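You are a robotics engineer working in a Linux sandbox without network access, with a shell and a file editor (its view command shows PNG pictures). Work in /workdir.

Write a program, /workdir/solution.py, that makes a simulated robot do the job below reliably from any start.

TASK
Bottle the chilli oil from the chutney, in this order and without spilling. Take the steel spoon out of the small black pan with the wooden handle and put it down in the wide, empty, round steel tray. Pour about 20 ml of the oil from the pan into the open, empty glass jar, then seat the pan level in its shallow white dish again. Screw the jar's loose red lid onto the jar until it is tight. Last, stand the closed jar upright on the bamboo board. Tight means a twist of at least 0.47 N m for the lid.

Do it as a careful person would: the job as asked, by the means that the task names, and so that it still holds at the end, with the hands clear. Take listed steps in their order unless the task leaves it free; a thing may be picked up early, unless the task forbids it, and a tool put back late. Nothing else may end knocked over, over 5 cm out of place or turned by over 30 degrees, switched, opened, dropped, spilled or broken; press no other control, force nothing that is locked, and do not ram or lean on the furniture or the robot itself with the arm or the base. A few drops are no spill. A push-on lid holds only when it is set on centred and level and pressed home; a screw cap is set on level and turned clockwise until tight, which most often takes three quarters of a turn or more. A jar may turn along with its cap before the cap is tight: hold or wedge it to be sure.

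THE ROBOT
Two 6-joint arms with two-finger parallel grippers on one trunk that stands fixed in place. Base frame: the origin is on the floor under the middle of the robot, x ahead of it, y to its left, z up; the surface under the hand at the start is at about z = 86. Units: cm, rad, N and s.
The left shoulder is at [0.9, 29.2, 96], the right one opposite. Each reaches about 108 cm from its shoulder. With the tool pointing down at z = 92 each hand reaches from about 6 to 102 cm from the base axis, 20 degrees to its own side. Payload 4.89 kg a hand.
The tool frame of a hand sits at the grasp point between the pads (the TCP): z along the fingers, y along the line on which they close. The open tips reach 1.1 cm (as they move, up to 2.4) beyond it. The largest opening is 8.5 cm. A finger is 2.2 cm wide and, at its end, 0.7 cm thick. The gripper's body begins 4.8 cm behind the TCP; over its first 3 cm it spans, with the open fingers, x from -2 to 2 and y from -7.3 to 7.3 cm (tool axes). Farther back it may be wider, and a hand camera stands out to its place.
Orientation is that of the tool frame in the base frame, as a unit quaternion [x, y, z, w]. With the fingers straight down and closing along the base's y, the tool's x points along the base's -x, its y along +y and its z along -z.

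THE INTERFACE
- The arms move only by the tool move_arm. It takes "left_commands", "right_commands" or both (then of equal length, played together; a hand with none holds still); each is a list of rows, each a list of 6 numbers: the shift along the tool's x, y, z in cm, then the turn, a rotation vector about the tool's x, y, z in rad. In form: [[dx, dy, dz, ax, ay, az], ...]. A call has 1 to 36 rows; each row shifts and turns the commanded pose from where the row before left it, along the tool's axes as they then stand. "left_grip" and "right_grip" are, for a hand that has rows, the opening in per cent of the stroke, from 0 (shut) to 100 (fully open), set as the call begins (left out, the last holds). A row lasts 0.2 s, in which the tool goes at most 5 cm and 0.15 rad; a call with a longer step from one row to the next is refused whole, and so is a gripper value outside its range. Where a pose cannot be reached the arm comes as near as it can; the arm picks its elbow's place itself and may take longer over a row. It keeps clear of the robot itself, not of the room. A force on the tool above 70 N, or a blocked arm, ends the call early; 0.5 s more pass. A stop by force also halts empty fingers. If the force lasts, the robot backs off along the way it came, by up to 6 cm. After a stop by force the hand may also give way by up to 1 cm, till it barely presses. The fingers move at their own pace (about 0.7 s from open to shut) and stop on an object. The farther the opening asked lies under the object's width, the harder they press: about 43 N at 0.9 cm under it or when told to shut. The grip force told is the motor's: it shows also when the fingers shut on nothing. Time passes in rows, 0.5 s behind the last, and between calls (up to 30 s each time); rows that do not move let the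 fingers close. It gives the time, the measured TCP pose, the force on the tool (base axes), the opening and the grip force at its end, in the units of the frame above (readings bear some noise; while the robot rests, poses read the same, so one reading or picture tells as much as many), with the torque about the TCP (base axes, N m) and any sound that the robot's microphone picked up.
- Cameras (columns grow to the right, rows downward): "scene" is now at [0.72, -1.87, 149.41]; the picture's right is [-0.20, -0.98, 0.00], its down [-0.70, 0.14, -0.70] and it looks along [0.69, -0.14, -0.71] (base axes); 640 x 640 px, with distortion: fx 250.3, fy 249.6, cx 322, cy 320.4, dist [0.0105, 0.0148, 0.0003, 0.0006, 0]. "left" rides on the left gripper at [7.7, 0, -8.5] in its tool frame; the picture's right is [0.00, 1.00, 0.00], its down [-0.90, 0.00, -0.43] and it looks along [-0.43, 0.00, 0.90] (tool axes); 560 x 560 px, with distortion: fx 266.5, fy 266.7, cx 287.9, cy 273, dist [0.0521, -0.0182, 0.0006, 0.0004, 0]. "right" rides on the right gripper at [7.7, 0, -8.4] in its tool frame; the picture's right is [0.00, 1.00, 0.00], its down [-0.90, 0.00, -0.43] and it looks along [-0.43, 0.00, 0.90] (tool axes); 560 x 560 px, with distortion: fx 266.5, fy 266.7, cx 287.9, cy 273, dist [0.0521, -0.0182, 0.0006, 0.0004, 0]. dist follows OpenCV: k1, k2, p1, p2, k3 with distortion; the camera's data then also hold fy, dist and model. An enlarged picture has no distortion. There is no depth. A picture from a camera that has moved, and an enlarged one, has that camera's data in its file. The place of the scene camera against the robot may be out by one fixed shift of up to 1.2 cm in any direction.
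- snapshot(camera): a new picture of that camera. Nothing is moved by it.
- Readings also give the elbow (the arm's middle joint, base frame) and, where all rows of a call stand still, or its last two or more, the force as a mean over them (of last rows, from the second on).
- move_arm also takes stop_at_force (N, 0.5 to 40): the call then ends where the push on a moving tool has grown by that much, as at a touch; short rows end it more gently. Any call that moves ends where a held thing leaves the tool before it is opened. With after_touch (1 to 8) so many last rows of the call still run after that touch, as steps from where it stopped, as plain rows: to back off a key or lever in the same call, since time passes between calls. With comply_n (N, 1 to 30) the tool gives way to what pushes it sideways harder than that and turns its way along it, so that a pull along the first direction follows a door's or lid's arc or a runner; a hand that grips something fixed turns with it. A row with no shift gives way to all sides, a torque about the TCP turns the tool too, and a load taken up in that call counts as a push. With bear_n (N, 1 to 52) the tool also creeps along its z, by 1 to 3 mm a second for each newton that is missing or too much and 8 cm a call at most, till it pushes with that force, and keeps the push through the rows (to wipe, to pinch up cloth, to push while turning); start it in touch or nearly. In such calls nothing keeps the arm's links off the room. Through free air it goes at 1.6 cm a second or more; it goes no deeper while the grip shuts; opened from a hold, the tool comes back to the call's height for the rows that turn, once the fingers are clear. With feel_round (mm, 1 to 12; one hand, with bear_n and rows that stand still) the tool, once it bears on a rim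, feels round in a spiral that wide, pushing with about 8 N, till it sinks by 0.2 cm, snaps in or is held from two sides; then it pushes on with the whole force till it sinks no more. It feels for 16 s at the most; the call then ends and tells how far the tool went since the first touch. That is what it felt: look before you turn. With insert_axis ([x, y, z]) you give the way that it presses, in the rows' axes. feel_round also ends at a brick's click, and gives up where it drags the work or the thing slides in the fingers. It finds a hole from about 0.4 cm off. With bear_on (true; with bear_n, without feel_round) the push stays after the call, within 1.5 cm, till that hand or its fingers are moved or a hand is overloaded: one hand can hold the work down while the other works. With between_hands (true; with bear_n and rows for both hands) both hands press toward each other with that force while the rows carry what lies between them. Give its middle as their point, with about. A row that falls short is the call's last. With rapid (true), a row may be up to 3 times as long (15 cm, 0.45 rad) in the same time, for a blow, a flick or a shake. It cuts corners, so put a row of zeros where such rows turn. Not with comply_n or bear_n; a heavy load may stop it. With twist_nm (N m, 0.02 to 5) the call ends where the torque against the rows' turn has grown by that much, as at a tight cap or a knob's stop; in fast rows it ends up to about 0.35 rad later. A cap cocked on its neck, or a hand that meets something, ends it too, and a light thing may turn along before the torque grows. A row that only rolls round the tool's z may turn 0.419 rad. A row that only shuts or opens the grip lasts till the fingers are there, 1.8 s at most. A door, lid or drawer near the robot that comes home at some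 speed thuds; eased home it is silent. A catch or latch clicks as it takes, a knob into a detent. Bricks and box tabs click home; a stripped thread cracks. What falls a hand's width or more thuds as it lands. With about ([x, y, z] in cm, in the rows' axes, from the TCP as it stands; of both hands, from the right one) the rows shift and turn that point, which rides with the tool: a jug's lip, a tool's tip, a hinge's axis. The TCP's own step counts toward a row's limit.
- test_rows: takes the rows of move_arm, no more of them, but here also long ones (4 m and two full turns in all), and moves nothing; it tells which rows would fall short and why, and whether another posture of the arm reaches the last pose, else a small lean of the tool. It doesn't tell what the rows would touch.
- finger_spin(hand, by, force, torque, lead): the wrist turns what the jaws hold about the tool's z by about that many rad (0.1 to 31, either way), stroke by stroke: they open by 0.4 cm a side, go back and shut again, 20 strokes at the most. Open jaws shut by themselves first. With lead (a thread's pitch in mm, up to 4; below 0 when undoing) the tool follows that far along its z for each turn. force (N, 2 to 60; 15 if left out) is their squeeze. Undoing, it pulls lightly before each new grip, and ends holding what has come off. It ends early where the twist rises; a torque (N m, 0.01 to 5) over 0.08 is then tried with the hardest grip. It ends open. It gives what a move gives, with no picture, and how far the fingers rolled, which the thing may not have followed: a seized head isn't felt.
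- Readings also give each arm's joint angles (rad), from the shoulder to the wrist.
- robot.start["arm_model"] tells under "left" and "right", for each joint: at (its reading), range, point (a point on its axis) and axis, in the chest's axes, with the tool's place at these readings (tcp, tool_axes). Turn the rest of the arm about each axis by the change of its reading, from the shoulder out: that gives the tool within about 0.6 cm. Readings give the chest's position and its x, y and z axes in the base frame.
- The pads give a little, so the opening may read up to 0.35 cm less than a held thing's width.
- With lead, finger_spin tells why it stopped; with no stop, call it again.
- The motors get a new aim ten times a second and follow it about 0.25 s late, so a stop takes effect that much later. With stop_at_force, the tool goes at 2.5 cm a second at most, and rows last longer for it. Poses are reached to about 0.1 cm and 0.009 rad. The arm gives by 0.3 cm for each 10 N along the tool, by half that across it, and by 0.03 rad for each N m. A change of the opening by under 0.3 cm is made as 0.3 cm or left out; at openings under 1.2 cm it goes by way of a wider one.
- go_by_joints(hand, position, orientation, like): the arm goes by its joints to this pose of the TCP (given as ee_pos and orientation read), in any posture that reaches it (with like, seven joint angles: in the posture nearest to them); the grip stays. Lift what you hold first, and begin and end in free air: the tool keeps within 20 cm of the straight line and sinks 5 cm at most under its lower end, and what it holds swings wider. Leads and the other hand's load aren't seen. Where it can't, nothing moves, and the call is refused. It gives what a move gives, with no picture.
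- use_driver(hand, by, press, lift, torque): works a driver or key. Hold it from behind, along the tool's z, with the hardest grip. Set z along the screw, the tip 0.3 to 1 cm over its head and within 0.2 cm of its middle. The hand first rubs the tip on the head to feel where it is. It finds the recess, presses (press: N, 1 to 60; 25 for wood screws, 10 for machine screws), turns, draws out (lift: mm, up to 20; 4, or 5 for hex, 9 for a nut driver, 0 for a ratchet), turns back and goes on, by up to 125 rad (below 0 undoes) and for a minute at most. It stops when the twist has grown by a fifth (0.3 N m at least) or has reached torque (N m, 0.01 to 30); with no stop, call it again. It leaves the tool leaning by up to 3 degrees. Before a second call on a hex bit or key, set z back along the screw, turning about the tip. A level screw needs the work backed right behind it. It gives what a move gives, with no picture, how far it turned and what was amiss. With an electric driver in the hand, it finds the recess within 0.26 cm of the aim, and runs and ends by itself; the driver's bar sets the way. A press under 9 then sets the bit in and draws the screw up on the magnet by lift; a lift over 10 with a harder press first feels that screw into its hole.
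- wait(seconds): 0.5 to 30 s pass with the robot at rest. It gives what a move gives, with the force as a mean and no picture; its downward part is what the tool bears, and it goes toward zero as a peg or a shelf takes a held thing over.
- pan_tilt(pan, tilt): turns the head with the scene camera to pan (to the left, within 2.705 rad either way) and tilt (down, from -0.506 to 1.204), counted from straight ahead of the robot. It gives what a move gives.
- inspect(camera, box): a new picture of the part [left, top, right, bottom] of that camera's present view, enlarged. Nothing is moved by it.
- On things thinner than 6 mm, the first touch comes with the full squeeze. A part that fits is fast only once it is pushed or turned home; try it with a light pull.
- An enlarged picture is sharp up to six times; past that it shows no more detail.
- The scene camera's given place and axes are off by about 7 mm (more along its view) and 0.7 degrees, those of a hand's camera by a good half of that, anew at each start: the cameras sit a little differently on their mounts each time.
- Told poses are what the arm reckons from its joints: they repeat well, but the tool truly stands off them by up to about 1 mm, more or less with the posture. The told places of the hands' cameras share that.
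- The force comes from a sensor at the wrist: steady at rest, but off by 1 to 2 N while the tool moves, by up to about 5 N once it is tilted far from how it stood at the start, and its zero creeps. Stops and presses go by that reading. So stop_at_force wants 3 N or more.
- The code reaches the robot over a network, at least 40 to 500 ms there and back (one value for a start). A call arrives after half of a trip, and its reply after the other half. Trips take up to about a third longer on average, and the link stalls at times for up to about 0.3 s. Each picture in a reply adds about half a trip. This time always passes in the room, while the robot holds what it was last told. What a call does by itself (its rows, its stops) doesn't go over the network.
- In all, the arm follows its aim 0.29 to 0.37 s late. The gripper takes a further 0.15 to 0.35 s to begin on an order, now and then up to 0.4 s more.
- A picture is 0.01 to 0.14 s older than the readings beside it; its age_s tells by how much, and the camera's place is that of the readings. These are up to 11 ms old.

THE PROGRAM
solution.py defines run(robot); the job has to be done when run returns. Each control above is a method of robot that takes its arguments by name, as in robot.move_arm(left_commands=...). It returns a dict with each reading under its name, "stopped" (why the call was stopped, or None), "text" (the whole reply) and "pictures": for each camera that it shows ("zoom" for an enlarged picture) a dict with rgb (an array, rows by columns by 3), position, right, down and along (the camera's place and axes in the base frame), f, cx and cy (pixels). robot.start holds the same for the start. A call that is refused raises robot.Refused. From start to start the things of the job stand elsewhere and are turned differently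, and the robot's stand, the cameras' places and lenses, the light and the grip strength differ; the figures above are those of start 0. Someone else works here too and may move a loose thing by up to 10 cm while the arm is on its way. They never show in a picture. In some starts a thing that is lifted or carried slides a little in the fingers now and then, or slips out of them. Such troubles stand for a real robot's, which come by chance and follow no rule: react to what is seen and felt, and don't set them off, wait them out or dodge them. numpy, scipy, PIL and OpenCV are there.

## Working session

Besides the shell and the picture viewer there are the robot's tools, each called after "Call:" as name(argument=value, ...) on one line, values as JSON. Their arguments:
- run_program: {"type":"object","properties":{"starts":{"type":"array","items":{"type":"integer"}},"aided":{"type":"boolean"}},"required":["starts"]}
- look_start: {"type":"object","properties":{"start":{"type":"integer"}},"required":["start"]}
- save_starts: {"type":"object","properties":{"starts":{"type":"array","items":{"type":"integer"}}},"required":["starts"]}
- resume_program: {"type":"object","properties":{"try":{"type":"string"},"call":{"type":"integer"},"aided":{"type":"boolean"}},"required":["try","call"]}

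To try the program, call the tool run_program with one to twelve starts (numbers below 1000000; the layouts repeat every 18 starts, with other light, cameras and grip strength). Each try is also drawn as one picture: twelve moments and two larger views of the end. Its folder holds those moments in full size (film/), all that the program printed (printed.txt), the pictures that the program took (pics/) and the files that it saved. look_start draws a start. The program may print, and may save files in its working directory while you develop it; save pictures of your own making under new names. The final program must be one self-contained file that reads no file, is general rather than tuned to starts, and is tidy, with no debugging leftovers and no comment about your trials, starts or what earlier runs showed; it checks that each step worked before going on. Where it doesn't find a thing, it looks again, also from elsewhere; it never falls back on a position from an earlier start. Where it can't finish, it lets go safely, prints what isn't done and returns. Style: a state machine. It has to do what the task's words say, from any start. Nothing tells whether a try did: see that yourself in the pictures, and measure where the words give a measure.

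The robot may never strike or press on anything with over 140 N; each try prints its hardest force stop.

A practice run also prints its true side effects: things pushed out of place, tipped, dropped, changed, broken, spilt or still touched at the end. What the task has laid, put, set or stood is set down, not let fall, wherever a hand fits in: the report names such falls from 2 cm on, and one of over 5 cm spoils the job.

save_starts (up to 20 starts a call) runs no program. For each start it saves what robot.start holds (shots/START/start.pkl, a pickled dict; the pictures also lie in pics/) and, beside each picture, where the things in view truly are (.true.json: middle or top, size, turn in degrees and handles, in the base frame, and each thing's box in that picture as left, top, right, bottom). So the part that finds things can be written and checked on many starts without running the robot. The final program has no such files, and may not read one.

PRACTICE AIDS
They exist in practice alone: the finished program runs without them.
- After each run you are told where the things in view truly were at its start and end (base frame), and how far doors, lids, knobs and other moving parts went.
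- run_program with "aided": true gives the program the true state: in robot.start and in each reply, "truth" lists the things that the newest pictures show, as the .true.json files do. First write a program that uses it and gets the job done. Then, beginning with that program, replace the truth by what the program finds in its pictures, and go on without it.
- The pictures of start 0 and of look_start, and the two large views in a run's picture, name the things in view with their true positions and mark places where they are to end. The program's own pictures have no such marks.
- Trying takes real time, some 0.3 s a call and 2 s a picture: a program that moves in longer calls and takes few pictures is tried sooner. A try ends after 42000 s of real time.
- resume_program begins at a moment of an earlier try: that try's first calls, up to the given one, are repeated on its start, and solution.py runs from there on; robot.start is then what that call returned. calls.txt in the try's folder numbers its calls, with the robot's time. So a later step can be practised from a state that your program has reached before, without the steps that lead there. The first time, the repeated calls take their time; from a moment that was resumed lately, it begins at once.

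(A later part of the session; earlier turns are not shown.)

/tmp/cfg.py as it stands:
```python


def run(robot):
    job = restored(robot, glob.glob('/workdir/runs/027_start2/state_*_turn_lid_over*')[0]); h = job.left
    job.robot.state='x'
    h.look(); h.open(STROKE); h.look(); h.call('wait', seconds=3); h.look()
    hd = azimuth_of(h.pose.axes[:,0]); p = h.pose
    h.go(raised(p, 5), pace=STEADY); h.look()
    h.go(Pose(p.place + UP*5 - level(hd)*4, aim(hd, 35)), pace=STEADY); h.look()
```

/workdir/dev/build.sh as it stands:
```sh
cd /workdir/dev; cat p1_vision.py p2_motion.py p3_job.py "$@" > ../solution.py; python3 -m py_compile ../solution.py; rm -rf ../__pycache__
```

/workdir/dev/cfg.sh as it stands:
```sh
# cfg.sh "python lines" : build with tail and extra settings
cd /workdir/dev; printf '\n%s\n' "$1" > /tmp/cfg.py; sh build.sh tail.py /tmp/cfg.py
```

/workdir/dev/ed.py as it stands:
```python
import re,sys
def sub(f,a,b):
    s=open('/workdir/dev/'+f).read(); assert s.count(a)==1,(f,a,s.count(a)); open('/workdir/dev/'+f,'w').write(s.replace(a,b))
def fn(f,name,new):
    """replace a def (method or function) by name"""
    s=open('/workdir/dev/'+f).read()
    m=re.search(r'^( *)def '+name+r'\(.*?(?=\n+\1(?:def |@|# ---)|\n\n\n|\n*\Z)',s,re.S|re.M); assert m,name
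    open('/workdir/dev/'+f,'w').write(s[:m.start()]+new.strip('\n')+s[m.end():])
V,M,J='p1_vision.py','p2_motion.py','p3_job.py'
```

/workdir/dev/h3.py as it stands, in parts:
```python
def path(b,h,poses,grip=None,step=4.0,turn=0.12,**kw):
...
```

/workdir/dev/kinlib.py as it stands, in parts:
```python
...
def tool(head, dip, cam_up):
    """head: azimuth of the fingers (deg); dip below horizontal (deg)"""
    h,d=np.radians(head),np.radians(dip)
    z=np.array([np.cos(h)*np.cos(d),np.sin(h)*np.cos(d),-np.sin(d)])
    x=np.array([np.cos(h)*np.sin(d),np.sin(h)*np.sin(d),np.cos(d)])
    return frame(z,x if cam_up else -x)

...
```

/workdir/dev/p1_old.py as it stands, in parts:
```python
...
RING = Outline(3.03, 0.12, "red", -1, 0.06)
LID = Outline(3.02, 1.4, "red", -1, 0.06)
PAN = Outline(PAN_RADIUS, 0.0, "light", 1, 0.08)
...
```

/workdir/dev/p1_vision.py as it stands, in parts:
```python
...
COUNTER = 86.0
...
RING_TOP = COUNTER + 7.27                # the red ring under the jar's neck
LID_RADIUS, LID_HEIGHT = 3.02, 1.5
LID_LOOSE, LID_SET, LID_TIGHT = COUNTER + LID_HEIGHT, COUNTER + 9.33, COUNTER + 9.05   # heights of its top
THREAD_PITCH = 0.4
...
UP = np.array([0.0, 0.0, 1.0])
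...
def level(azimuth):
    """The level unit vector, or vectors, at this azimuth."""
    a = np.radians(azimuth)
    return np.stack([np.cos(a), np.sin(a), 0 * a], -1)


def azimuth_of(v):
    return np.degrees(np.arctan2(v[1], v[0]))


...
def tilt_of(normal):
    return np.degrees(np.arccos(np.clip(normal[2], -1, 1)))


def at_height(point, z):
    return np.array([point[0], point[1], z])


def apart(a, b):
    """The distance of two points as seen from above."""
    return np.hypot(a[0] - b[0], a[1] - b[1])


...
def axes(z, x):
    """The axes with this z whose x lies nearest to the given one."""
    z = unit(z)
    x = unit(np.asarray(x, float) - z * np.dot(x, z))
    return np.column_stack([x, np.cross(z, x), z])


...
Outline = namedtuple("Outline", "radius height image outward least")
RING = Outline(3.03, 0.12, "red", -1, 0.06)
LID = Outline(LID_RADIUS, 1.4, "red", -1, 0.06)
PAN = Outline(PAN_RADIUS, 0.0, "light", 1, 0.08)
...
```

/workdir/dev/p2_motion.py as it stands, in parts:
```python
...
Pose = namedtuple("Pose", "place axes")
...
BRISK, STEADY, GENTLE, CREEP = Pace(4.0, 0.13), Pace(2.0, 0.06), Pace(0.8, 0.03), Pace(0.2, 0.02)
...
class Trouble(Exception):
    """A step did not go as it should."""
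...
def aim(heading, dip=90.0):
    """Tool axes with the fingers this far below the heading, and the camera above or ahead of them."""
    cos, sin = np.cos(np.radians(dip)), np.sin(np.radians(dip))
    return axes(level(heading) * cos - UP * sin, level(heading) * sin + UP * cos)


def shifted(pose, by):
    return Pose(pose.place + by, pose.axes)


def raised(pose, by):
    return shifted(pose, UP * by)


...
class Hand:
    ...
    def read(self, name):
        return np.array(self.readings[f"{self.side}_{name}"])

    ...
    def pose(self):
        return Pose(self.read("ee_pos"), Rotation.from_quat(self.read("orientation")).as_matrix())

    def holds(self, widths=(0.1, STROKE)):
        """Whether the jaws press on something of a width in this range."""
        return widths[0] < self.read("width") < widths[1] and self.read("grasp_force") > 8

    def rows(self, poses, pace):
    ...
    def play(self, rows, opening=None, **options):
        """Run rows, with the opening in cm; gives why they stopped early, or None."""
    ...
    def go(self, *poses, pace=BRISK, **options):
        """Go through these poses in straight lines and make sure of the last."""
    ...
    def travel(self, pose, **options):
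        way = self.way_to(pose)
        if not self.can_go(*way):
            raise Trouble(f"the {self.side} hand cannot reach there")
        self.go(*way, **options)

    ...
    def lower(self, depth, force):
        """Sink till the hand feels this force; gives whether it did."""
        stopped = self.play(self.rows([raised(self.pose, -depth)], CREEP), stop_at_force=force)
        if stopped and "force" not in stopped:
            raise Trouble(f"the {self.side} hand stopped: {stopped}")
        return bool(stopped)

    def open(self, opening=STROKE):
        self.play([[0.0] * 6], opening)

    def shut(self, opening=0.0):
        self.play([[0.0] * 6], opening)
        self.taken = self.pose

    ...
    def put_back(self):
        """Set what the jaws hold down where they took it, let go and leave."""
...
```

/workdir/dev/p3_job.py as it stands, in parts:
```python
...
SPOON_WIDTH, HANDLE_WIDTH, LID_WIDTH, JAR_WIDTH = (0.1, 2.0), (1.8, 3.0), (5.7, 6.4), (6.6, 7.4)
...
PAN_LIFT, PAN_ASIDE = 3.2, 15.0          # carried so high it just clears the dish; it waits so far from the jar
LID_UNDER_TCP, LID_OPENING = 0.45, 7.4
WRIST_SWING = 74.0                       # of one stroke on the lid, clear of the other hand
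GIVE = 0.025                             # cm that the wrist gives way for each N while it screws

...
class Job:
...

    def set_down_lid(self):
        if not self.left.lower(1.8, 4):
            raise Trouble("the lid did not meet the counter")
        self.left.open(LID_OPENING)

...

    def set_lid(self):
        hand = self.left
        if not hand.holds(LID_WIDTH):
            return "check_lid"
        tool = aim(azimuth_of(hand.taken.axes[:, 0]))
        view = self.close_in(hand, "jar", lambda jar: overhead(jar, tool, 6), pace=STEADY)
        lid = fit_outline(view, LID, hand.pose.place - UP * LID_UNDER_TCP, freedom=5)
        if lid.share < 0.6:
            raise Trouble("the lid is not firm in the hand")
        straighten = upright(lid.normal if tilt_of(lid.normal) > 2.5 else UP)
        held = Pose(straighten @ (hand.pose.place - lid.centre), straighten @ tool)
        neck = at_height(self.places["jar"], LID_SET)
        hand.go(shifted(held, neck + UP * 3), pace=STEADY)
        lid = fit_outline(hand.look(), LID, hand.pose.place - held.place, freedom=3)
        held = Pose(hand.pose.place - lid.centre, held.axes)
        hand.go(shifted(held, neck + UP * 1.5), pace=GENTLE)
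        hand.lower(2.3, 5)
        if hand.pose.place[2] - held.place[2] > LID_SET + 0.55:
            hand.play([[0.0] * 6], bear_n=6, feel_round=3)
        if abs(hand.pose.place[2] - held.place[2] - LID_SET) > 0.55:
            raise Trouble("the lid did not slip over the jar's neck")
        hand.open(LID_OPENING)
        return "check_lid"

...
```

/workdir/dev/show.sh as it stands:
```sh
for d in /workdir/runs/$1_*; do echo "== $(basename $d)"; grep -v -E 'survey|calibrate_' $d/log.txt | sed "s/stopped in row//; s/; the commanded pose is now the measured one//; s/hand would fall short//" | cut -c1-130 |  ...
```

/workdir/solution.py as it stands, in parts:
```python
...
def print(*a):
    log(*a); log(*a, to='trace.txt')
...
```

View /tmp/m.png

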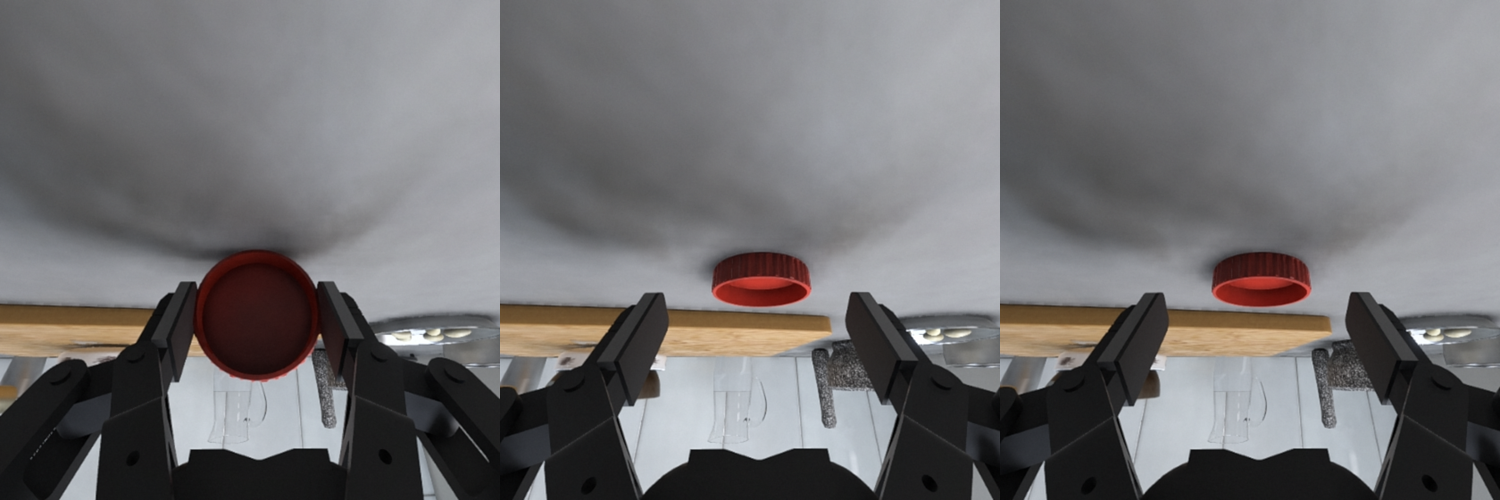

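```bash
cd /workdir/dev && cat > /tmp/e.py <<'EOF'
import sys,re; sys.path.insert(0,'/workdir/dev')
from ed import *
s=open('/workdir/dev/'+J).read()
a=s.index('    def set_down_lid(self):'); b=s.index('    def set_lid(self):')
s=s[:a]+'''    def lower_lid(self):
        if not self.left.lower(1.8, 4):
            raise Trouble("the lid did not meet the counter")

    def turn_lid_over(self):
        """Lay an upturned lid where it first lay. Take it from the side, swing it up and roll it over its rim."""
        hand, jar, home = self.left, self.places["jar"], self.places["lid's home"]
        if not hand.holds(LID_WIDTH) or tilt_of(-hand.pose.axes[:, 2]) > 10:
            self.places["lid"] = at_height(hand.pose.place, LID_LOOSE)
            hand.put_back()
            return "take_lid"
        away = azimuth_of(home - jar)
        heading = 100 + (away - 10) % 180
        spot = self.places["lid"] = at_height(jar + level(away) * max(apart(home, jar), 14), LID_LOOSE)
        hand.travel(Pose(spot + UP * (LID_UNDER_TCP + 1), aim(heading)), pace=STEADY)
        self.lower_lid()
        hand.open(LID_OPENING)
        flat, steep = (Pose(spot - tool[:, 2] * 1.15, tool) for tool in (aim(heading, 32), aim(heading, 135)))
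        hand.go(raised(hand.pose, 1), raised(flat, 1), pace=STEADY)
        hand.go(flat, pace=GENTLE, stop_at_force=6)
        hand.shut(LID_PINCH)
        hand.go(raised(flat, 3), raised(steep, 3), raised(steep, 2.5), pace=STEADY)
        self.lower_lid()
        hand.play(hand.rows([shifted(hand.pose, level(heading) * 2.0 - UP * 1.1)], CREEP), stop_at_force=30)
        hand.open()
        return "take_lid"

'''+s[b:]
open('/workdir/dev/'+J,'w').write(s)
sub(J,'LID_UNDER_TCP, LID_OPENING = 0.45, 7.4\n','LID_UNDER_TCP, LID_OPENING = 0.45, 7.4\nLID_PINCH = 5.8                          # an opening so light that the lid can swivel between the pads\n')
sub(V,'''LID_RADIUS, LID_HEIGHT = 3.02, 1.5
LID_LOOSE, LID_SET, LID_TIGHT = COUNTER + LID_HEIGHT,''','''LID_LOOSE, LID_SET, LID_TIGHT = COUNTER + 1.5,''')
sub(V,'LID = Outline(LID_RADIUS, 1.4,','LID = Outline(3.02, 1.4,')
EOF
python /tmp/e.py && sh cfg.sh "RESUME=('027_start2/state_258','turn_lid_over'); STOP='hold_jar'" && echo ok
```

```text
ok
```

Call:
resume_program(try="027_start2", call=258)

```text
start 2: the program ran to its end; ended at 391 s after 43 calls; force stops 0; side effects: none; picture: runs/029_start2/film.png
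truly, at the start (base frame, cm): steel spoon middle [82.7, -5.1, 93.0], turned -84.0 degrees; spice tin lid middle [45.6, -28.0, 86.8], turned 83.0 degrees; tempering pan middle [76.2, -1.9, 91.7], turned -90.0 degrees; chutney jar middle [56.1, -10.1, 90.4], turned 21.0 degrees; dish top [82.4, 0.3, 88.6], turned -90.0 degrees; bamboo board middle [81.3, 3.5, 86.9], turned -94.0 degrees; lid middle [52.0, 22.0, 86.7], turned -90.0 degrees
truly, at the end (base frame, cm): steel spoon middle [45.9, -27.9, 87.1], turned -81.0 degrees; spice tin lid middle [45.6, -28.0, 86.8], turned 83.0 degrees; tempering pan middle [76.3, -1.8, 91.7], turned -91.0 degrees; chutney jar middle [56.0, -10.1, 90.4], turned 20.0 degrees; dish top [82.4, 0.4, 88.6], turned -90.0 degrees; bamboo board middle [81.3, 3.5, 86.9], turned -94.0 degrees; lid middle [56.0, -10.1, 94.7], turned 28.0 degrees; flowered dish middle [82.4, 0.4, 89.2], turned -90.0 degrees; rock salt cup middle [70.3, -41.5, 88.2], turned -90.0 degrees; turmeric cup middle [74.2, -36.1, 88.2], turned -90.0 degrees; round spice tin middle [76.0, -41.5, 88.6], turned -90.0 degrees; split gram cup middle [74.2, -46.9, 88.2], turned -90.0 degrees; chilli flakes cup middle [80.6, -38.2, 88.2], turned -90.0 degrees; cumin seeds cup middle [80.6, -44.9, 88.2], turned -90.0 degrees
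truly, parts that move: top left counter drawer slides from 0 (shut) to 705 (open) mm: 0 at the start, 0 to 0 on the way, 0 at the end; second left counter drawer slides from 0 (shut) to 705 (open) mm: 0 at the start, 0 to 0 on the way, 0 at the end
```

```bash
cd /workdir/runs && grep -v places 029_start2/trace.txt | cut -c1-170 | grep -v "lid 2" | head -50
```

```text
  317 s  turn_lid_over
       262 319.8 L 3 [52.91 16.82 88.92] F [0.  0.2 0.5] Tz 0.01 w 6.05 42.9 
       263 321.9 L 9 [52.93 16.81 88.04] F [0.3 0.  0.1] Tz 0.03 w 6.05 43.1 stopped in row 7 (left hand): the force on the tool changed by as much as w
       264 323.2 L 1 [52.93 16.81 88.04] F [ 0.5  0.2 -0.1] Tz 0.03 w 7.41 0.1 
       265 327.6 L 18 [53.96 16.93 89.11] F [ 1.3 -0.1  1.6] Tz 0.0 w 7.41 0.1 
       266 328.7 L 2 [53.86 16.92 88.07] F [1.4 0.  1.9] Tz 0.0 w 7.41 0.2 
       267 330.3 L 1 [53.89 17.01 88.09] F [1.7 0.  1.5] Tz 0.0 w 6.05 15.6 
       268 337.6 L 33 [52.04 16.74 90.81] F [-0.9 -0.3  1.1] Tz -0.02 w 6.05 21.7 
       269 339.9 L 9 [52.06 16.75 89.73] F [-1.2 -0.2  0.8] Tz -0.03 w 6.05 21.5 stopped in row 8 (left hand): the force on the tool changed by as much as w
       270 343.0 L 12 [50.1  16.57 89.03] F [-2.3  3.2 11.9] Tz 0.06 w 6.0 19.9 
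       271 344.8 L 1 [50.07 16.56 89.02] F [-0.8  0.   1.3] Tz -0.04 w 8.49 0.0 
  345 s  take_lid
       274 349.6 L 12 [60.85 16.74 99.96] F [ 0.2 -0.1  0.4] Tz 0.04 w 8.49 0.0 
       fit_outline lid 3 [50.84 16.43 87.61] d [0.02 0.   0.11] tilt 0.0 share 1.0
       277 350.9 L 1 [ 58.61  16.43 100.54] F [ 0.2 -0.4 -0.2] Tz 0.02 w 8.49 0.1 
       fit_outline lid 3 [50.79 16.38 87.66] d [ 0.   -0.    0.05] tilt 0.0 share 1.0
       280 352.2 L 1 [58.47 16.39 99.73] F [-0.2 -0.4  0.6] Tz 0.0 w 8.49 0.1 
       fit_outline lid 3 [50.79 16.38 87.61] d [-0.    0.   -0.05] tilt 0.0 share 1.0
       282 354.0 L 4 [50.73 16.36 91.06] F [ 0.3 -0.1  0.4] Tz 0.02 w 8.49 0.0 
       fit_outline lid 3 [50.73 16.4  87.48] d [ 0.07 -0.02 -0.13] tilt 0.0 share 0.99
       284 356.2 L 4 [50.83 16.48 87.95] F [-0.1 -0.4  0.4] Tz 0.03 w 8.49 0.0 
       285 358.4 L 1 [50.83 16.48 87.96] F [ 0.1 -0.3  0.6] Tz 0.03 w 6.05 43.2 
       286 359.9 L 4 [50.71 16.36 90.42] F [ 0.2  0.1 -0.3] Tz 0.01 w 6.05 43.2 
  360 s  set_lid
       290 367.2 L 23 [ 64.01 -10.17  99.27] F [ 0.3 -0.1  0.3] Tz 0.02 w 6.05 43.1 
       fit_outline ring 2 [ 56.07 -10.12  93.27] d [0.01 0.12 0.  ] tilt 0.0 share 0.92
       fit_outline lid 5 [ 63.92 -10.18  98.75] d [-0.09 -0.01 -0.07] tilt 0.3 share 0.9
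       292 368.9 L 4 [ 56.19 -10.09  98.88] F [ 0.2  0.  -0.3] Tz 0.02 w 6.05 44.1 
       fit_outline lid 3 [ 56.06 -10.08  98.39] d [-0.04  0.02  0.03] tilt 0.0 share 0.75
       294 370.3 L 2 [ 56.24 -10.16  97.35] F [0.  0.3 0. ] Tz 0.02 w 6.05 43.2 
       295 372.2 L 12 [ 56.21 -10.16  96.7 ] F [ 0.2 -0.2  0.8] Tz 0.02 w 6.05 43.4 stopped in row 6 (left hand): the force on the tool changed by as much as w
       296 385.9 L 1 [ 56.07 -10.19  95.89] F [-0.1  0.1  0.8] Tz 0.02 w 6.05 43.6 stopped in row 1 (left hand): it sank and bears again, or is held from two 
       297 387.3 L 1 [ 56.07 -10.19  95.89] F [0.2 0.  0.2] Tz 0.01 w 7.43 0.1 
  387 s  check_lid
       300 390.7 L 5 [ 63.84 -10.28 101.31] F [ 0.2 -0.4  0.2] Tz 0.03 w 8.51 0.1 
       fit_outline lid 3 [ 55.96 -10.17  95.42] d [-0.12 -0.05  0.09] tilt 0.0 share 1.0
  391 s  hold_jar
Not done: lid tight; jar on the board
```

```bash
cd /workdir/dev && sh cfg.sh "PLAN={8:[('watch_jar','R1',.7,2)], 5:[('seat_pan','R2',.75,2)], 14:[('lay_spoon','R1',.85,1.5),('pour','R1',.3,2)], 3:[('watch_jar','R1',.45,2)], 11:[('seat_pan','R2',.3,2)], 16:[('set_lid','L1',.85,1.5)], 17:[('stand_jar','L2',.6,1.5)], 12:[('lay_spoon','R1',.3,1.5),('watch_jar','R1',.95,2)]}" && python -c "import ast;ast.parse(open('/workdir/solution.py').read());print('ok')"
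```

```text
ok
```

Call:
run_program(starts=[8,5,14,3,11,16,17,12])

```text
start 8: the program ran to its end; ended at 459 s after 333 calls; force stops 0; side effects: none; picture: runs/030_start8/film.png
truly, at the start (base frame, cm): steel spoon middle [82.7, -5.0, 93.0], turned -84.0 degrees; spice tin lid middle [48.7, -27.9, 86.8], turned -79.0 degrees; tempering pan middle [76.2, -1.9, 91.7], turned -90.0 degrees; chutney jar middle [48.7, -9.3, 90.4], turned 92.0 degrees; dish top [82.4, 0.4, 88.6], turned -90.0 degrees; bamboo board middle [81.3, 3.5, 86.9], turned -94.0 degrees; lid middle [52.0, 22.0, 86.7], turned -90.0 degrees
truly, at the end (base frame, cm): steel spoon middle [48.9, -28.7, 87.1], turned -81.0 degrees; spice tin lid middle [48.7, -27.9, 86.8], turned -79.0 degrees; tempering pan middle [79.4, 2.1, 91.7], turned -91.0 degrees; chutney jar middle [74.3, 19.3, 92.2], turned 90.0 degrees; dish top [85.6, 3.9, 88.6], turned -82.0 degrees; bamboo board middle [81.3, 3.5, 86.9], turned -94.0 degrees; rock salt cup middle [70.3, -41.5, 88.2], turned -90.0 degrees; turmeric cup middle [74.2, -36.1, 88.2], turned -90.0 degrees; round spice tin middle [76.0, -41.5, 88.6], turned -90.0 degrees; split gram cup middle [74.2, -46.9, 88.2], turned -90.0 degrees; chilli flakes cup middle [80.6, -38.1, 88.2], turned -90.0 degrees; cumin seeds cup middle [80.6, -44.9, 88.2], turned -90.0 degrees; garlic clove middle [68.2, 39.2, 87.0], turned -142.0 degrees
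truly, parts that move: small burner knob turns from 0 (shut) to 160 (open) degrees: 0 at the start, 0 to 0 on the way, 0 at the end; right counter cupboard door turns from 0 (shut) to 94 (open) degrees: 0 at the start, 0 to 0 on the way, 0 at the end; left counter cupboard door turns from 0 (shut) to 94 (open) degrees: 0 at the start, 0 to 0 on the way, 0 at the end; top left counter drawer slides from 0 (shut) to 705 (open) mm: 0 at the start, 0 to 0 on the way, 0 at the end

start 5: the program ran to its end; ended at 303 s after 207 calls; force stops 0; side effects: none; picture: runs/030_start5/film.png
truly, at the start (base frame, cm): steel spoon middle [82.7, -5.1, 93.0], turned -84.0 degrees; spice tin lid middle [46.3, -28.5, 86.8], turned 123.0 degrees; tempering pan middle [76.2, -1.9, 91.7], turned -90.0 degrees; chutney jar middle [40.7, 18.1, 90.4], turned 110.0 degrees; dish top [82.4, 0.3, 88.6], turned -90.0 degrees; bamboo board middle [81.3, 3.5, 86.9], turned -94.0 degrees; lid middle [52.0, 22.0, 86.7], turned -90.0 degrees; garlic clove middle [68.2, 39.2, 87.0], turned -142.0 degrees; garlic clove middle [71.4, 37.3, 87.0], turned -90.0 degrees; garlic clove middle [68.8, 42.9, 87.0], turned 126.0 degrees; small steel plate middle [71.0, 40.5, 86.8], turned -90.0 degrees; garlic clove middle [74.0, 39.9, 87.0], turned 2.0 degrees; garlic clove middle [72.5, 43.0, 87.0], turned 94.0 degrees
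truly, at the end (base frame, cm): steel spoon middle [46.0, -28.5, 87.1], turned -82.0 degrees; spice tin lid middle [46.3, -28.5, 86.8], turned 123.0 degrees; tempering pan middle [69.3, -1.7, 89.7], turned -72.0 degrees; chutney jar middle [40.7, 18.1, 90.4], turned 110.0 degrees; dish top [82.8, 0.3, 88.6], turned -89.0 degrees; bamboo board middle [81.3, 3.5, 86.9], turned -94.0 degrees; rock salt cup middle [70.3, -41.5, 88.2], turned -90.0 degrees; turmeric cup middle [74.2, -36.1, 88.2], turned -90.0 degrees; round spice tin middle [76.0, -41.5, 88.6], turned -90.0 degrees; split gram cup middle [74.2, -46.9, 88.2], turned -90.0 degrees; chilli flakes cup middle [80.6, -38.2, 88.2], turned -90.0 degrees; cumin seeds cup middle [80.6, -44.9, 88.2], turned -90.0 degrees; lid middle [52.0, 22.0, 86.7], turned -90.0 degrees; garlic clove middle [68.2, 39.2, 87.0], turned -142.0 degrees
truly, parts that move: small burner knob turns from 0 (shut) to 160 (open) degrees: 0 at the start, 0 to 0 on the way, 0 at the end; right counter cupboard door turns from 0 (shut) to 94 (open) degrees: 0 at the start, 0 to 0 on the way, 0 at the end; top left counter drawer slides from 0 (shut) to 705 (open) mm: 0 at the start, 0 to 0 on the way, 0 at the end; second left counter drawer slides from 0 (shut) to 705 (open) mm: 0 at the start, 0 to 0 on the way, 0 at the end

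start 14: the program ran to its end; ended at 425 s after 322 calls; force stops 0; side effects: none; picture: runs/030_start14/film.png
truly, at the start (base frame, cm): steel spoon middle [87.7, 0.0, 93.0], turned -84.0 degrees; spice tin lid middle [48.5, -11.6, 86.8], turned 3.0 degrees; tempering pan middle [81.2, 3.1, 91.7], turned -90.0 degrees; chutney jar middle [54.0, 9.2, 90.4], turned -100.0 degrees; dish top [87.4, 5.4, 88.6], turned -90.0 degrees; bamboo board middle [86.3, 8.5, 86.9], turned -94.0 degrees; lid middle [57.0, 27.0, 86.7], turned -90.0 degrees
truly, at the end (base frame, cm): steel spoon middle [48.6, -11.5, 87.1], turned -69.0 degrees; spice tin lid middle [48.5, -11.6, 86.8], turned 3.0 degrees; tempering pan middle [81.3, 3.1, 91.7], turned -90.0 degrees; chutney jar middle [79.2, 24.4, 92.2], turned -104.0 degrees; dish top [87.4, 5.4, 88.6], turned -90.0 degrees; bamboo board middle [86.3, 8.5, 86.9], turned -94.0 degrees; rock salt cup middle [75.3, -36.5, 88.2], turned -90.0 degrees; turmeric cup middle [79.2, -31.1, 88.2], turned -90.0 degrees; split gram cup middle [79.2, -41.9, 88.2], turned -90.0 degrees; round spice tin middle [81.0, -36.5, 88.6], turned -90.0 degrees; chilli flakes cup middle [85.6, -33.1, 88.2], turned -90.0 degrees; cumin seeds cup middle [85.6, -39.9, 88.2], turned -90.0 degrees
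truly, parts that move: left counter cupboard door turns from 0 (shut) to 94 (open) degrees: 0 at the start, 0 to 0 on the way, 0 at the end; top left counter drawer slides from 0 (shut) to 705 (open) mm: 0 at the start, 0 to 0 on the way, 0 at the end; second left counter drawer slides from 0 (shut) to 705 (open) mm: 0 at the start, 0 to 0 on the way, 0 at the end

start 3: the program ran to its end; ended at 509 s after 307 calls; force stops 0; side effects: none; picture: runs/030_start3/film.png
truly, at the start (base frame, cm): steel spoon middle [82.7, -10.0, 93.0], turned -84.0 degrees; spice tin lid middle [46.2, -32.8, 86.8], turned 164.0 degrees; tempering pan middle [76.2, -6.9, 91.7], turned -90.0 degrees; chutney jar middle [49.6, -2.9, 90.4], turned 134.0 degrees; dish top [82.4, -4.6, 88.6], turned -90.0 degrees; bamboo board middle [81.3, -1.5, 86.9], turned -94.0 degrees; lid middle [52.0, 17.0, 86.7], turned -90.0 degrees
truly, at the end (base frame, cm): steel spoon middle [45.8, -33.4, 87.1], turned -79.0 degrees; spice tin lid middle [46.2, -32.8, 86.8], turned 164.0 degrees; tempering pan middle [76.3, -6.7, 91.7], turned -91.0 degrees; chutney jar middle [74.7, 14.1, 92.2], turned 131.0 degrees; dish top [82.4, -4.6, 88.6], turned -90.0 degrees; bamboo board middle [81.3, -1.5, 86.9], turned -94.0 degrees; rock salt cup middle [70.3, -46.5, 88.2], turned -90.0 degrees; turmeric cup middle [74.2, -41.1, 88.2], turned -90.0 degrees; round spice tin middle [76.0, -46.5, 88.6], turned -90.0 degrees; split gram cup middle [74.2, -51.9, 88.2], turned -90.0 degrees; chilli flakes cup middle [80.6, -43.1, 88.2], turned -90.0 degrees; cumin seeds cup middle [80.6, -49.9, 88.2], turned -90.0 degrees
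truly, parts that move: small burner knob turns from 0 (shut) to 160 (open) degrees: 0 at the start, 0 to 0 on the way, 0 at the end; right counter cupboard door turns from 0 (shut) to 94 (open) degrees: 0 at the start, 0 to 0 on the way, 0 at the end; top left counter drawer slides from 0 (shut) to 705 (open) mm: 0 at the start, 0 to 0 on the way, 0 at the end; left counter cupboard door turns from 0 (shut) to 94 (open) degrees: 0 at the start, 0 to 0 on the way, 0 at the end

start 11: the program ran to its end; ended at 328 s after 203 calls; force stops 0; side effects: none; picture: runs/030_start11/film.png
truly, at the start (base frame, cm): steel spoon middle [87.7, -5.1, 93.0], turned -84.0 degrees; spice tin lid middle [47.7, -13.0, 86.8], turned 93.0 degrees; tempering pan middle [81.2, -1.9, 91.7], turned -90.0 degrees; chutney jar middle [43.8, 9.6, 90.4], turned -144.0 degrees; dish top [87.4, 0.3, 88.6], turned -90.0 degrees; bamboo board middle [86.3, 3.5, 86.9], turned -94.0 degrees; lid middle [57.0, 22.0, 86.7], turned -90.0 degrees; garlic clove middle [73.2, 39.2, 87.0], turned -142.0 degrees
truly, at the end (base frame, cm): steel spoon middle [47.6, -12.7, 87.1], turned -81.0 degrees; spice tin lid middle [47.7, -13.0, 86.8], turned 93.0 degrees; tempering pan middle [61.8, -3.6, 88.6], turned -64.0 degrees; chutney jar middle [43.8, 9.6, 90.4], turned -144.0 degrees; dish top [87.4, 0.3, 88.6], turned -90.0 degrees; bamboo board middle [86.3, 3.5, 86.9], turned -94.0 degrees; lid middle [57.0, 22.0, 86.7], turned -90.0 degrees; flowered dish middle [87.4, 0.3, 89.2], turned -90.0 degrees; top left counter drawer middle [75.3, 38.9, 74.1], slid to 0.0 (shut 0.0, open 70.5)
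truly, parts that move: left counter cupboard door turns from 0 (shut) to 94 (open) degrees: 0 at the start, 0 to 0 on the way, 0 at the end; top left counter drawer slides from 0 (shut) to 705 (open) mm: 0 at the start, 0 to 0 on the way, 0 at the end

start 16: the program ran to its end; ended at 409 s after 301 calls; force stops 0; side effects: none; picture: runs/030_start16/film.png
truly, at the start (base frame, cm): steel spoon middle [77.7, 0.0, 93.0], turned -84.0 degrees; spice tin lid middle [43.8, -20.0, 86.8], turned 14.0 degrees; tempering pan middle [71.2, 3.1, 91.7], turned -90.0 degrees; chutney jar middle [39.6, -1.5, 90.4], turned 85.0 degrees; dish top [77.4, 5.3, 88.6], turned -90.0 degrees; bamboo board middle [76.3, 8.5, 86.9], turned -94.0 degrees; lid middle [47.0, 27.0, 86.7], turned -90.0 degrees
truly, at the end (base frame, cm): steel spoon middle [44.1, -20.7, 87.1], turned -79.0 degrees; spice tin lid middle [43.8, -20.0, 86.8], turned 14.0 degrees; tempering pan middle [71.3, 3.2, 91.7], turned -91.0 degrees; chutney jar middle [69.4, 23.9, 92.2], turned 82.0 degrees; dish top [77.4, 5.3, 88.6], turned -90.0 degrees; bamboo board middle [76.3, 8.5, 86.9], turned -94.0 degrees; rock salt cup middle [65.3, -36.5, 88.2], turned -90.0 degrees; turmeric cup middle [69.2, -31.1, 88.2], turned -90.0 degrees; round spice tin middle [71.0, -36.5, 88.6], turned -90.0 degrees; split gram cup middle [69.2, -41.9, 88.2], turned -90.0 degrees; chilli flakes cup middle [75.6, -33.2, 88.2], turned -90.0 degrees; cumin seeds cup middle [75.6, -39.9, 88.2], turned -90.0 degrees; garlic clove middle [63.2, 44.2, 87.0], turned -142.0 degrees; garlic clove middle [63.8, 47.9, 87.0], turned 126.0 degrees; lid middle [69.4, 23.9, 96.2], turned 8.0 degrees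; garlic clove middle [66.4, 42.3, 87.0], turned -90.0 degrees
truly, parts that move: small burner knob turns from 0 (shut) to 160 (open) degrees: 0 at the start, 0 to 0 on the way, 0 at the end; left counter cupboard door turns from 0 (shut) to 94 (open) degrees: 0 at the start, 0 to 0 on the way, 0 at the end; top left counter drawer slides from 0 (shut) to 705 (open) mm: 0 at the start, 0 to 0 on the way, 0 at the end

start 17: the program ran to its end; ended at 492 s after 303 calls; force stops 0; side effects: none; picture: runs/030_start17/film.png
truly, at the start (base frame, cm): steel spoon middle [82.7, -5.1, 93.0], turned -84.0 degrees; spice tin lid middle [43.0, -29.1, 86.8], turned -175.0 degrees; tempering pan middle [76.2, -1.9, 91.7], turned -90.0 degrees; chutney jar middle [50.2, -7.5, 90.4], turned 114.0 degrees; dish top [82.4, 0.3, 88.6], turned -90.0 degrees; bamboo board middle [81.3, 3.5, 86.9], turned -94.0 degrees; lid middle [52.0, 22.0, 86.7], turned -90.0 degrees; garlic clove middle [68.2, 39.2, 87.0], turned -142.0 degrees; garlic clove middle [71.4, 37.3, 87.0], turned -90.0 degrees; small steel plate middle [71.0, 40.5, 86.8], turned -90.0 degrees; garlic clove middle [68.8, 42.9, 87.0], turned 126.0 degrees; garlic clove middle [74.0, 39.9, 87.0], turned 2.0 degrees
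truly, at the end (base frame, cm): steel spoon middle [42.6, -29.1, 87.1], turned -81.0 degrees; spice tin lid middle [43.0, -29.1, 86.8], turned -175.0 degrees; tempering pan middle [76.4, -1.9, 91.7], turned -91.0 degrees; chutney jar middle [76.3, 19.1, 92.2], turned 104.0 degrees; dish top [82.4, 0.3, 88.6], turned -90.0 degrees; bamboo board middle [81.3, 3.5, 86.9], turned -94.0 degrees; rock salt cup middle [70.3, -41.5, 88.2], turned -90.0 degrees; turmeric cup middle [74.2, -36.1, 88.2], turned -90.0 degrees; round spice tin middle [76.0, -41.5, 88.6], turned -90.0 degrees; split gram cup middle [74.2, -46.9, 88.2], turned -90.0 degrees; chilli flakes cup middle [80.6, -38.2, 88.2], turned -90.0 degrees; cumin seeds cup middle [80.6, -44.9, 88.2], turned -90.0 degrees; garlic clove middle [68.2, 39.2, 87.0], turned -142.0 degrees
truly, parts that move: small burner knob turns from 0 (shut) to 160 (open) degrees: 0 at the start, 0 to 0 on the way, 0 at the end; right counter cupboard door turns from 0 (shut) to 94 (open) degrees: 0 at the start, 0 to 0 on the way, 0 at the end; top left counter drawer slides from 0 (shut) to 705 (open) mm: 0 at the start, 0 to 0 on the way, 0 at the end; left counter cupboard door turns from 0 (shut) to 94 (open) degrees: 0 at the start, 0 to 0 on the way, 0 at the end

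start 12: the program ran to its end; ended at 456 s after 329 calls; force stops 0; side effects: none; picture: runs/030_start12/film.png
truly, at the start (base frame, cm): steel spoon middle [77.7, 0.0, 93.0], turned -84.0 degrees; spice tin lid middle [40.0, -32.6, 86.8], turned -17.0 degrees; tempering pan middle [71.2, 3.1, 91.7], turned -90.0 degrees; chutney jar middle [36.6, 13.4, 90.4], turned -116.0 degrees; dish top [77.4, 5.3, 88.6], turned -90.0 degrees; bamboo board middle [76.3, 8.5, 86.9], turned -94.0 degrees; lid middle [47.0, 27.0, 86.7], turned -90.0 degrees; garlic clove middle [63.2, 44.2, 87.0], turned -142.0 degrees; garlic clove middle [66.4, 42.3, 87.0], turned -90.0 degrees; garlic clove middle [63.8, 47.9, 87.0], turned 126.0 degrees; small steel plate middle [66.0, 45.5, 86.8], turned -90.0 degrees; garlic clove middle [69.0, 44.9, 87.0], turned 2.0 degrees; garlic clove middle [67.5, 48.1, 87.0], turned 94.0 degrees; turmeric cup middle [69.2, -31.1, 88.2], turned -90.0 degrees
truly, at the end (base frame, cm): steel spoon middle [40.1, -33.3, 87.1], turned -80.0 degrees; spice tin lid middle [40.1, -32.6, 86.8], turned -17.0 degrees; tempering pan middle [71.3, 3.1, 91.7], turned -90.0 degrees; chutney jar middle [69.7, 24.2, 92.2], turned -118.0 degrees; dish top [77.4, 5.3, 88.6], turned -90.0 degrees; bamboo board middle [76.3, 8.5, 86.9], turned -94.0 degrees; rock salt cup middle [65.3, -36.5, 88.2], turned -90.0 degrees; turmeric cup middle [69.2, -31.1, 88.2], turned -90.0 degrees; round spice tin middle [71.0, -36.5, 88.6], turned -90.0 degrees; split gram cup middle [69.2, -41.9, 88.2], turned -90.0 degrees; chilli flakes cup middle [75.6, -33.2, 88.2], turned -90.0 degrees; cumin seeds cup middle [75.6, -39.9, 88.2], turned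 -90.0 degrees; garlic clove middle [63.2, 44.2, 87.0], turned -142.0 degrees; garlic clove middle [63.8, 47.9, 87.0], turned 126.0 degrees; lid middle [69.7, 24.2, 96.2], turned 6.0 degrees; garlic clove middle [66.4, 42.3, 87.0], turned -90.0 degrees
truly, parts that move: small burner knob turns from 0 (shut) to 160 (open) degrees: 0 at the start, 0 to 0 on the way, 0 at the end; right counter cupboard door turns from 0 (shut) to 94 (open) degrees: 0 at the start, 0 to 0 on the way, 0 at the end; top left counter drawer slides from 0 (shut) to 705 (open) mm: 0 at the start, 0 to 0 on the way, 0 at the end; left counter cupboard door turns from 0 (shut) to 94 (open) degrees: 0 at the start, 0 to 0 on the way, 0 at the end
```

```bash
cd /workdir/dev && sh show.sh 030 1600
```

```text
== 030_start11
 72 take_spoon| 96 lay_spoon| 119 turn_wrist| 131 take_pan| 152 watch_jar| 171 pour| 20 ml of oil are in the jar| 264 seat_pan| DROP at [61.27 -9.04 96.61]| the right hand stopped: dropped on purpose| 280 seat_pan| 282 take_pan| TEXT 180 ['t: 310.5', 'right hand out of reach, approached as far as the arm can: row 19 (row 19: joint 4 at its end (1 is at t| the right hand fell short| 310 take_pan| TEST right : row 1, 2, 3 (row 1: joint 4 at its end (1 is at the shoulder); short by 6.5 cm and 0.017 rad; another posture of t| TEST right : row 1, 2, 3 (row 1: joint 4 at its end (1 is at the shoulder); short by 6.5 cm and 0.017 rad; another posture of t| TEST right : row 1, 2, 3 (row 1: joint 4 at its end (1 is at the shoulder); short by 6.5 cm and 0.017 rad; another posture of t| TEST right : row 1, 2, 3 (row 1: joint 4 at its end (1 is at the shoulder); short by 6.5 cm and 0.017 rad; another posture of t| the right hand cannot reach there| 312 take_pan| TEST right : row 1, 2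, 3 (row 1: joint 4 at its end (1 is at the shoulder); short by 6.5 cm and 0.017 rad; another posture of t| TEST right : row 1, 2, 3 (row 1: joint 4 at its end (1 is at the shoulder); short by 6.5 cm and 0.017 rad; another posture of t| TEST right : row 1, 2, 3 (row 1: joint 4 at its end (1 is at the shoulder); short by 6.5 cm and 0.017 rad; another posture of t| TEST right : row 1, 2, 3 (row 1: joint 4 at its end (1 is at the shoulder); short by 6.5 cm and 0.017 rad; another posture of t| the right hand cannot reach there| 316 take_pan| TEST right : row 1, 2, 3 (row 1: joint 4 at its end (1 is at the should
== 030_start12
 53 take_spoon| 72 lay_spoon| DROP at [ 68.81 -15.12 103.68]| the right hand stopped: dropped on purpose| 79 lay_spoon| 81 look_for_spoon| 87 pick_up_spoon| 108 lay_spoon| 127 turn_wrist| 136 take_pan| 151 watch_jar| DROP at [49.16 -3.77 96.44]| the right hand stopped: dropped on purpose| 164 watch_jar| 166 take_pan| 182 watch_jar| 192 pour| 196 watch_jar| the jar is not in sight| 200 watch_jar| 224 pour| 18 ml of oil are in the jar| 287 seat_pan| 306 check_pan| 313 choose_stand| 318 take_lid| 331 set_lid| 344 check_lid| 348 hold_jar| 364 screw_lid| 417 tighten_lid| the lid took 0.75 N m after 262 degrees| 431 stand_jar| 449 check_jar|The job is done.|
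== 030_start14
 54 take_spoon| TEST right : row 2, 4 (row 2: joint 3 at its end (1 is at the shoulder); short by 5.9 cm and 0.681 rad; no clear posture reache| 74 lay_spoon| DROP at [ 58.07 -18.42 102.58]| the right hand stopped: dropped on purpose| 83 lay_spoon| 84 look_for_spoon| 90 pick_up_spoon| 110 lay_spoon| 128 turn_wrist| 137 take_pan| 152 watch_jar| 165 pour| DROP at [56.97 -8.2 96.29]| the right hand stopped: dropped on purpose| 171 pour| 173 take_pan| 190 watch_jar| 200 pour| 19 ml of oil are in the jar| 258 seat_pan| 276 check_pan| 283 choose_stand| 288 take_lid| 302 set_lid| 315 check_lid| 319 hold_jar| 335 screw_lid| 387 tighten_lid| the lid took 0.69 N m after 260 degrees| 400 stand_jar| 418 check_jar|The job is done.|
== 030_start16
 57 take_spoon| 77 lay_spoon| the tray has moved| 87 lay_spoon| 104 turn_wrist| 114 take_pan| 129 watch_jar| 144 pour| 19 ml of oil are in the jar| 209 seat_pan| 228 check_pan| 236 choose_stand| 241 take_lid| 255 set_lid| DROP at [ 47.29 2.15 102.07]| the left hand stopped: dropped on purpose| 265 set_lid| 267 check_lid| 271 take_lid| 284 set_lid| 296 check_lid| 300 hold_jar| 316 screw_lid| 370 tighten_lid| the lid took 0.69 N m after 260 degrees| 383 stand_jar| 401 check_jar|The job is done.|
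== 030_start17
 67 take_spoon| 90 lay_spoon| 112 turn_wrist| 123 take_pan| 142 watch_jar| 160 pour| 17 ml of oil are in the jar| 238 pour| 19 ml of oil are in the jar| 266 seat_pan| 286 check_pan| 295 choose_stand| 301 take_lid| 317 set_lid| 334 check_lid| 338 hold_jar| 358 screw_lid| 417 tighten_lid| the lid took 0.71 N m after 261 degrees| 434 stand_jar| DROP at [63.68 7.52 98.59]| the left hand stopped: dropped on purpose| 451 stand_jar| 453 check_jar| 471 stand_jar| 481 check_jar|The job is done.|
== 030_start3
 68 take_spoon| 88 lay_spoon| 110 turn_wrist| 122 take_pan| 141 watch_jar| DROP at [ 67.33 -14.78 96.42]| the right hand stopped: dropped on purpose| 154 watch_jar| 156 take_pan| 182 watch_jar| 197 pour| 17 ml of oil are in the jar| 281 pour| 19 ml of oil are in the jar| 309 seat_pan| 330 check_pan| 339 choose_stand| 345 take_lid| 362 set_lid| 378 check_lid| 382 hold_jar| 402 screw_lid| 463 tighten_lid| the lid took 0.72 N m after 260 degrees| 480 stand_jar| 500 check_jar|The job is done.|
== 030_start5
 62 take_spoon| 84 lay_spoon| 105 turn_wrist| 116 take_pan| 134 watch_jar| 151 pour| 19 ml of oil are in the jar| 227 seat_pan| DROP at [67.16 -4.85 96.42]| the right hand stopped: dropped on purpose| 244 seat_pan| 246 take_pan| the pan has moved| 259 take_pan| the right hand fell short| 273 take_pan| the pan is not in sight| 283 take_pan| TEXT 197 ['t: 286.9', ' 3 (right hand): the held thing left the tool']| the right hand stopped: 3 (right hand): the held thing left the tool| 287 take_pan| the right hand fell short|Not done: pan level in its dish; lid tight; jar on the board|
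== 030_start8
 54 take_spoon| 73 lay_spoon| 93 turn_wrist| 103 take_pan| 118 watch_jar| DROP at [ 59.73 -19.99 96.25]| the right hand stopped: dropped on purpose| 130 watch_jar| 132 take_pan| 148 watch_jar| 160 pour| 17 ml of oil are in the jar| 215 pour| 20 ml of oil are in the jar| 238 seat_pan| 251 find_dish| 264 seat_pan| 281 check_pan| 289 choose_stand| 294 take_lid| 307 set_lid| TEXT 239 ['t: 311.0', 'heard: thud', ' 9 (left hand): the held thing left the tool']| the left hand stopped: 9 (left hand): the held thing left the tool| 311 set_lid| 313 check_lid| 318 take_lid| 333 set_lid| 347 check_lid| 350 hold_jar| 367 screw_lid| 421 tighten_lid| the lid took 0.70 N m after 261 degrees| 434 stand_jar| 452 check_jar|The job is done.|
```

```bash
cd /workdir/runs; for d in 030_start*; do echo -n "$d: "; sed -n '/s  pour/,/s  seat_pan/p' $d/trace.txt | awk '/fit_outline pan/ {for(i=1;i<=NF;i++) if($i=="tilt") t=$(i+1); pend=1} /oil_in_jar/ {if ($2>0) {if (pend) printf " | %.0f:", t; printf " %.1f", $2}; pend=0}'; echo; done; sed -n '/238 s  seat_pan/,/289 s  choose/p' 030_start8/trace.txt | grep -v places | cut -c1-170
```

```text
030_start11:  | 45: 10.4 11.8 11.8 | 48: 14.6 16.0 16.0 | 51: 18.1 18.1 | 51: 20.9 19.5 20.2 19.5
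030_start12:  | 45: 8.4 8.4 | 49: 10.4 12.5 14.6 14.6 | 51: 16.0 18.1 18.8 18.1 18.1 18.1
030_start14:  | 45: 4.0 4.0 | 48: 13.9 13.9 | 52: 16.7 17.4 | 53: 18.8 18.8 18.8 18.8
030_start16:  | 45: 8.4 9.8 9.8 | 48: 14.6 15.3 | 51: 16.7 17.4 | 52: 19.5 18.8 18.8 18.1
030_start17:  | 45: 9.1 10.4 11.2 | 49: 14.6 16.0 17.4 17.4 | 50: 19.5 17.4 17.4 17.4 | 43: 18.8 18.8 18.8 18.8
030_start3:  | 45: 11.8 9.8 | 48: 13.2 14.6 16.0 16.0 | 51: 17.4 17.4 | 52: 18.8 17.4 17.4 18.1 | 45: 18.8 18.8 18.8 18.8
030_start5:  | 45: 7.7 9.8 9.8 | 48: 11.8 16.0 15.3 | 51: 16.7 | 52: 18.8 18.8 18.8 18.8
030_start8:  | 45: 7.7 8.4 | 48: 14.6 15.3 | 51: 18.8 18.1 16.7 16.7 | 44: 21.6 20.2 20.9 19.5
  238 s  seat_pan
       193 241.8 R 8 [ 50.14 -28.17  96.06] F [-2.   3.3 -7.3] Tz -0.47 w 2.36 27.6 
       195 245.7 L 16 [ 35.97  39.93 117.95] F [ 0.6 -0.5 -0.1] Tz 0.01 w 8.51 0.0 
       196 250.9 R 22 [71.59 -5.19 96.18] F [-1.9  1.1 -5.7] Tz -0.42 w 2.36 27.7 
       fit_outline pan 5 [82.28  0.09 96.11] d [ 0.16 -0.15 -1.23] tilt 3.41 share 1.0
       fit_outline dish 2 [83.68  0.38 90.6 ] d [1.42 0.3  0.  ] tilt 0.0 share 0.17
  251 s  find_dish
       199 258.2 R 23 [ 50.14 -28.28  96.95] F [-2.   2.4 -8.2] Tz -0.42 w 2.36 27.5 
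       201 262.2 L 16 [ 74.59   4.62 105.63] F [ 0.1  0.1 -0.5] Tz 0.02 w 8.51 0.1 
       fit_outline dish 2 [85.34  4.02 90.6 ] d [ 0.08 -0.06  0.  ] tilt 0.0 share 0.7
       204 264.0 L 4 [ 77.51   8.59 105.54] F [ 0.2 -0.5 -0.9] Tz 0.04 w 8.51 0.0 
       fit_outline dish 2 [85.29  3.96 90.6 ] d [-0.05 -0.06  0.  ] tilt 0.0 share 0.73
  264 s  seat_pan
       208 269.8 L 16 [ 35.96  39.85 118.02] F [ 0.3  0.  -0.3] Tz 0.02 w 8.51 0.0 
       209 275.4 R 24 [74.71 -1.63 96.69] F [-1.5  2.1 -8.6] Tz -0.35 w 2.36 27.7 
       fit_outline pan 5 [85.25  3.92 96.53] d [-0.02  0.05 -0.68] tilt 2.21 share 1.0
       fit_outline dish 2 [85.2   3.68 90.6 ] d [-0.09 -0.28  0.  ] tilt 0.0 share 0.2
       211 276.7 R 2 [74.7  -1.45 95.81] F [-1.5  2.3 -8.2] Tz -0.38 w 2.36 27.7 
       212 279.6 R 11 [74.69 -1.48 93.72] F [-1.8  2.3 -6.7] Tz -0.39 w 2.36 27.3 
       213 280.9 R 1 [74.76 -1.51 93.73] F [-1.8  2.  -3.9] Tz -0.38 w 4.67 0.1 
  281 s  check_pan
       216 285.1 R 9 [ 74.65  -1.43 101.97] F [-0.8  2.3 -4.3] Tz -0.32 w 4.67 0.1 
       fit_outline pan 2 [85.48  4.04 94.03] d [0.19 0.08 0.  ] tilt 0.0 share 1.0
       fit_outline pan 5 [85.48  4.02 94.05] d [-0.   -0.02  0.03] tilt 0.57 share 1.0
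       find_handle 205.75
       219 288.6 R 12 [ 54.95 -32.01 112.02] F [-1.2  3.1 -5. ] Tz -0.43 w 4.67 0.0 
  289 s  choose_stand
```

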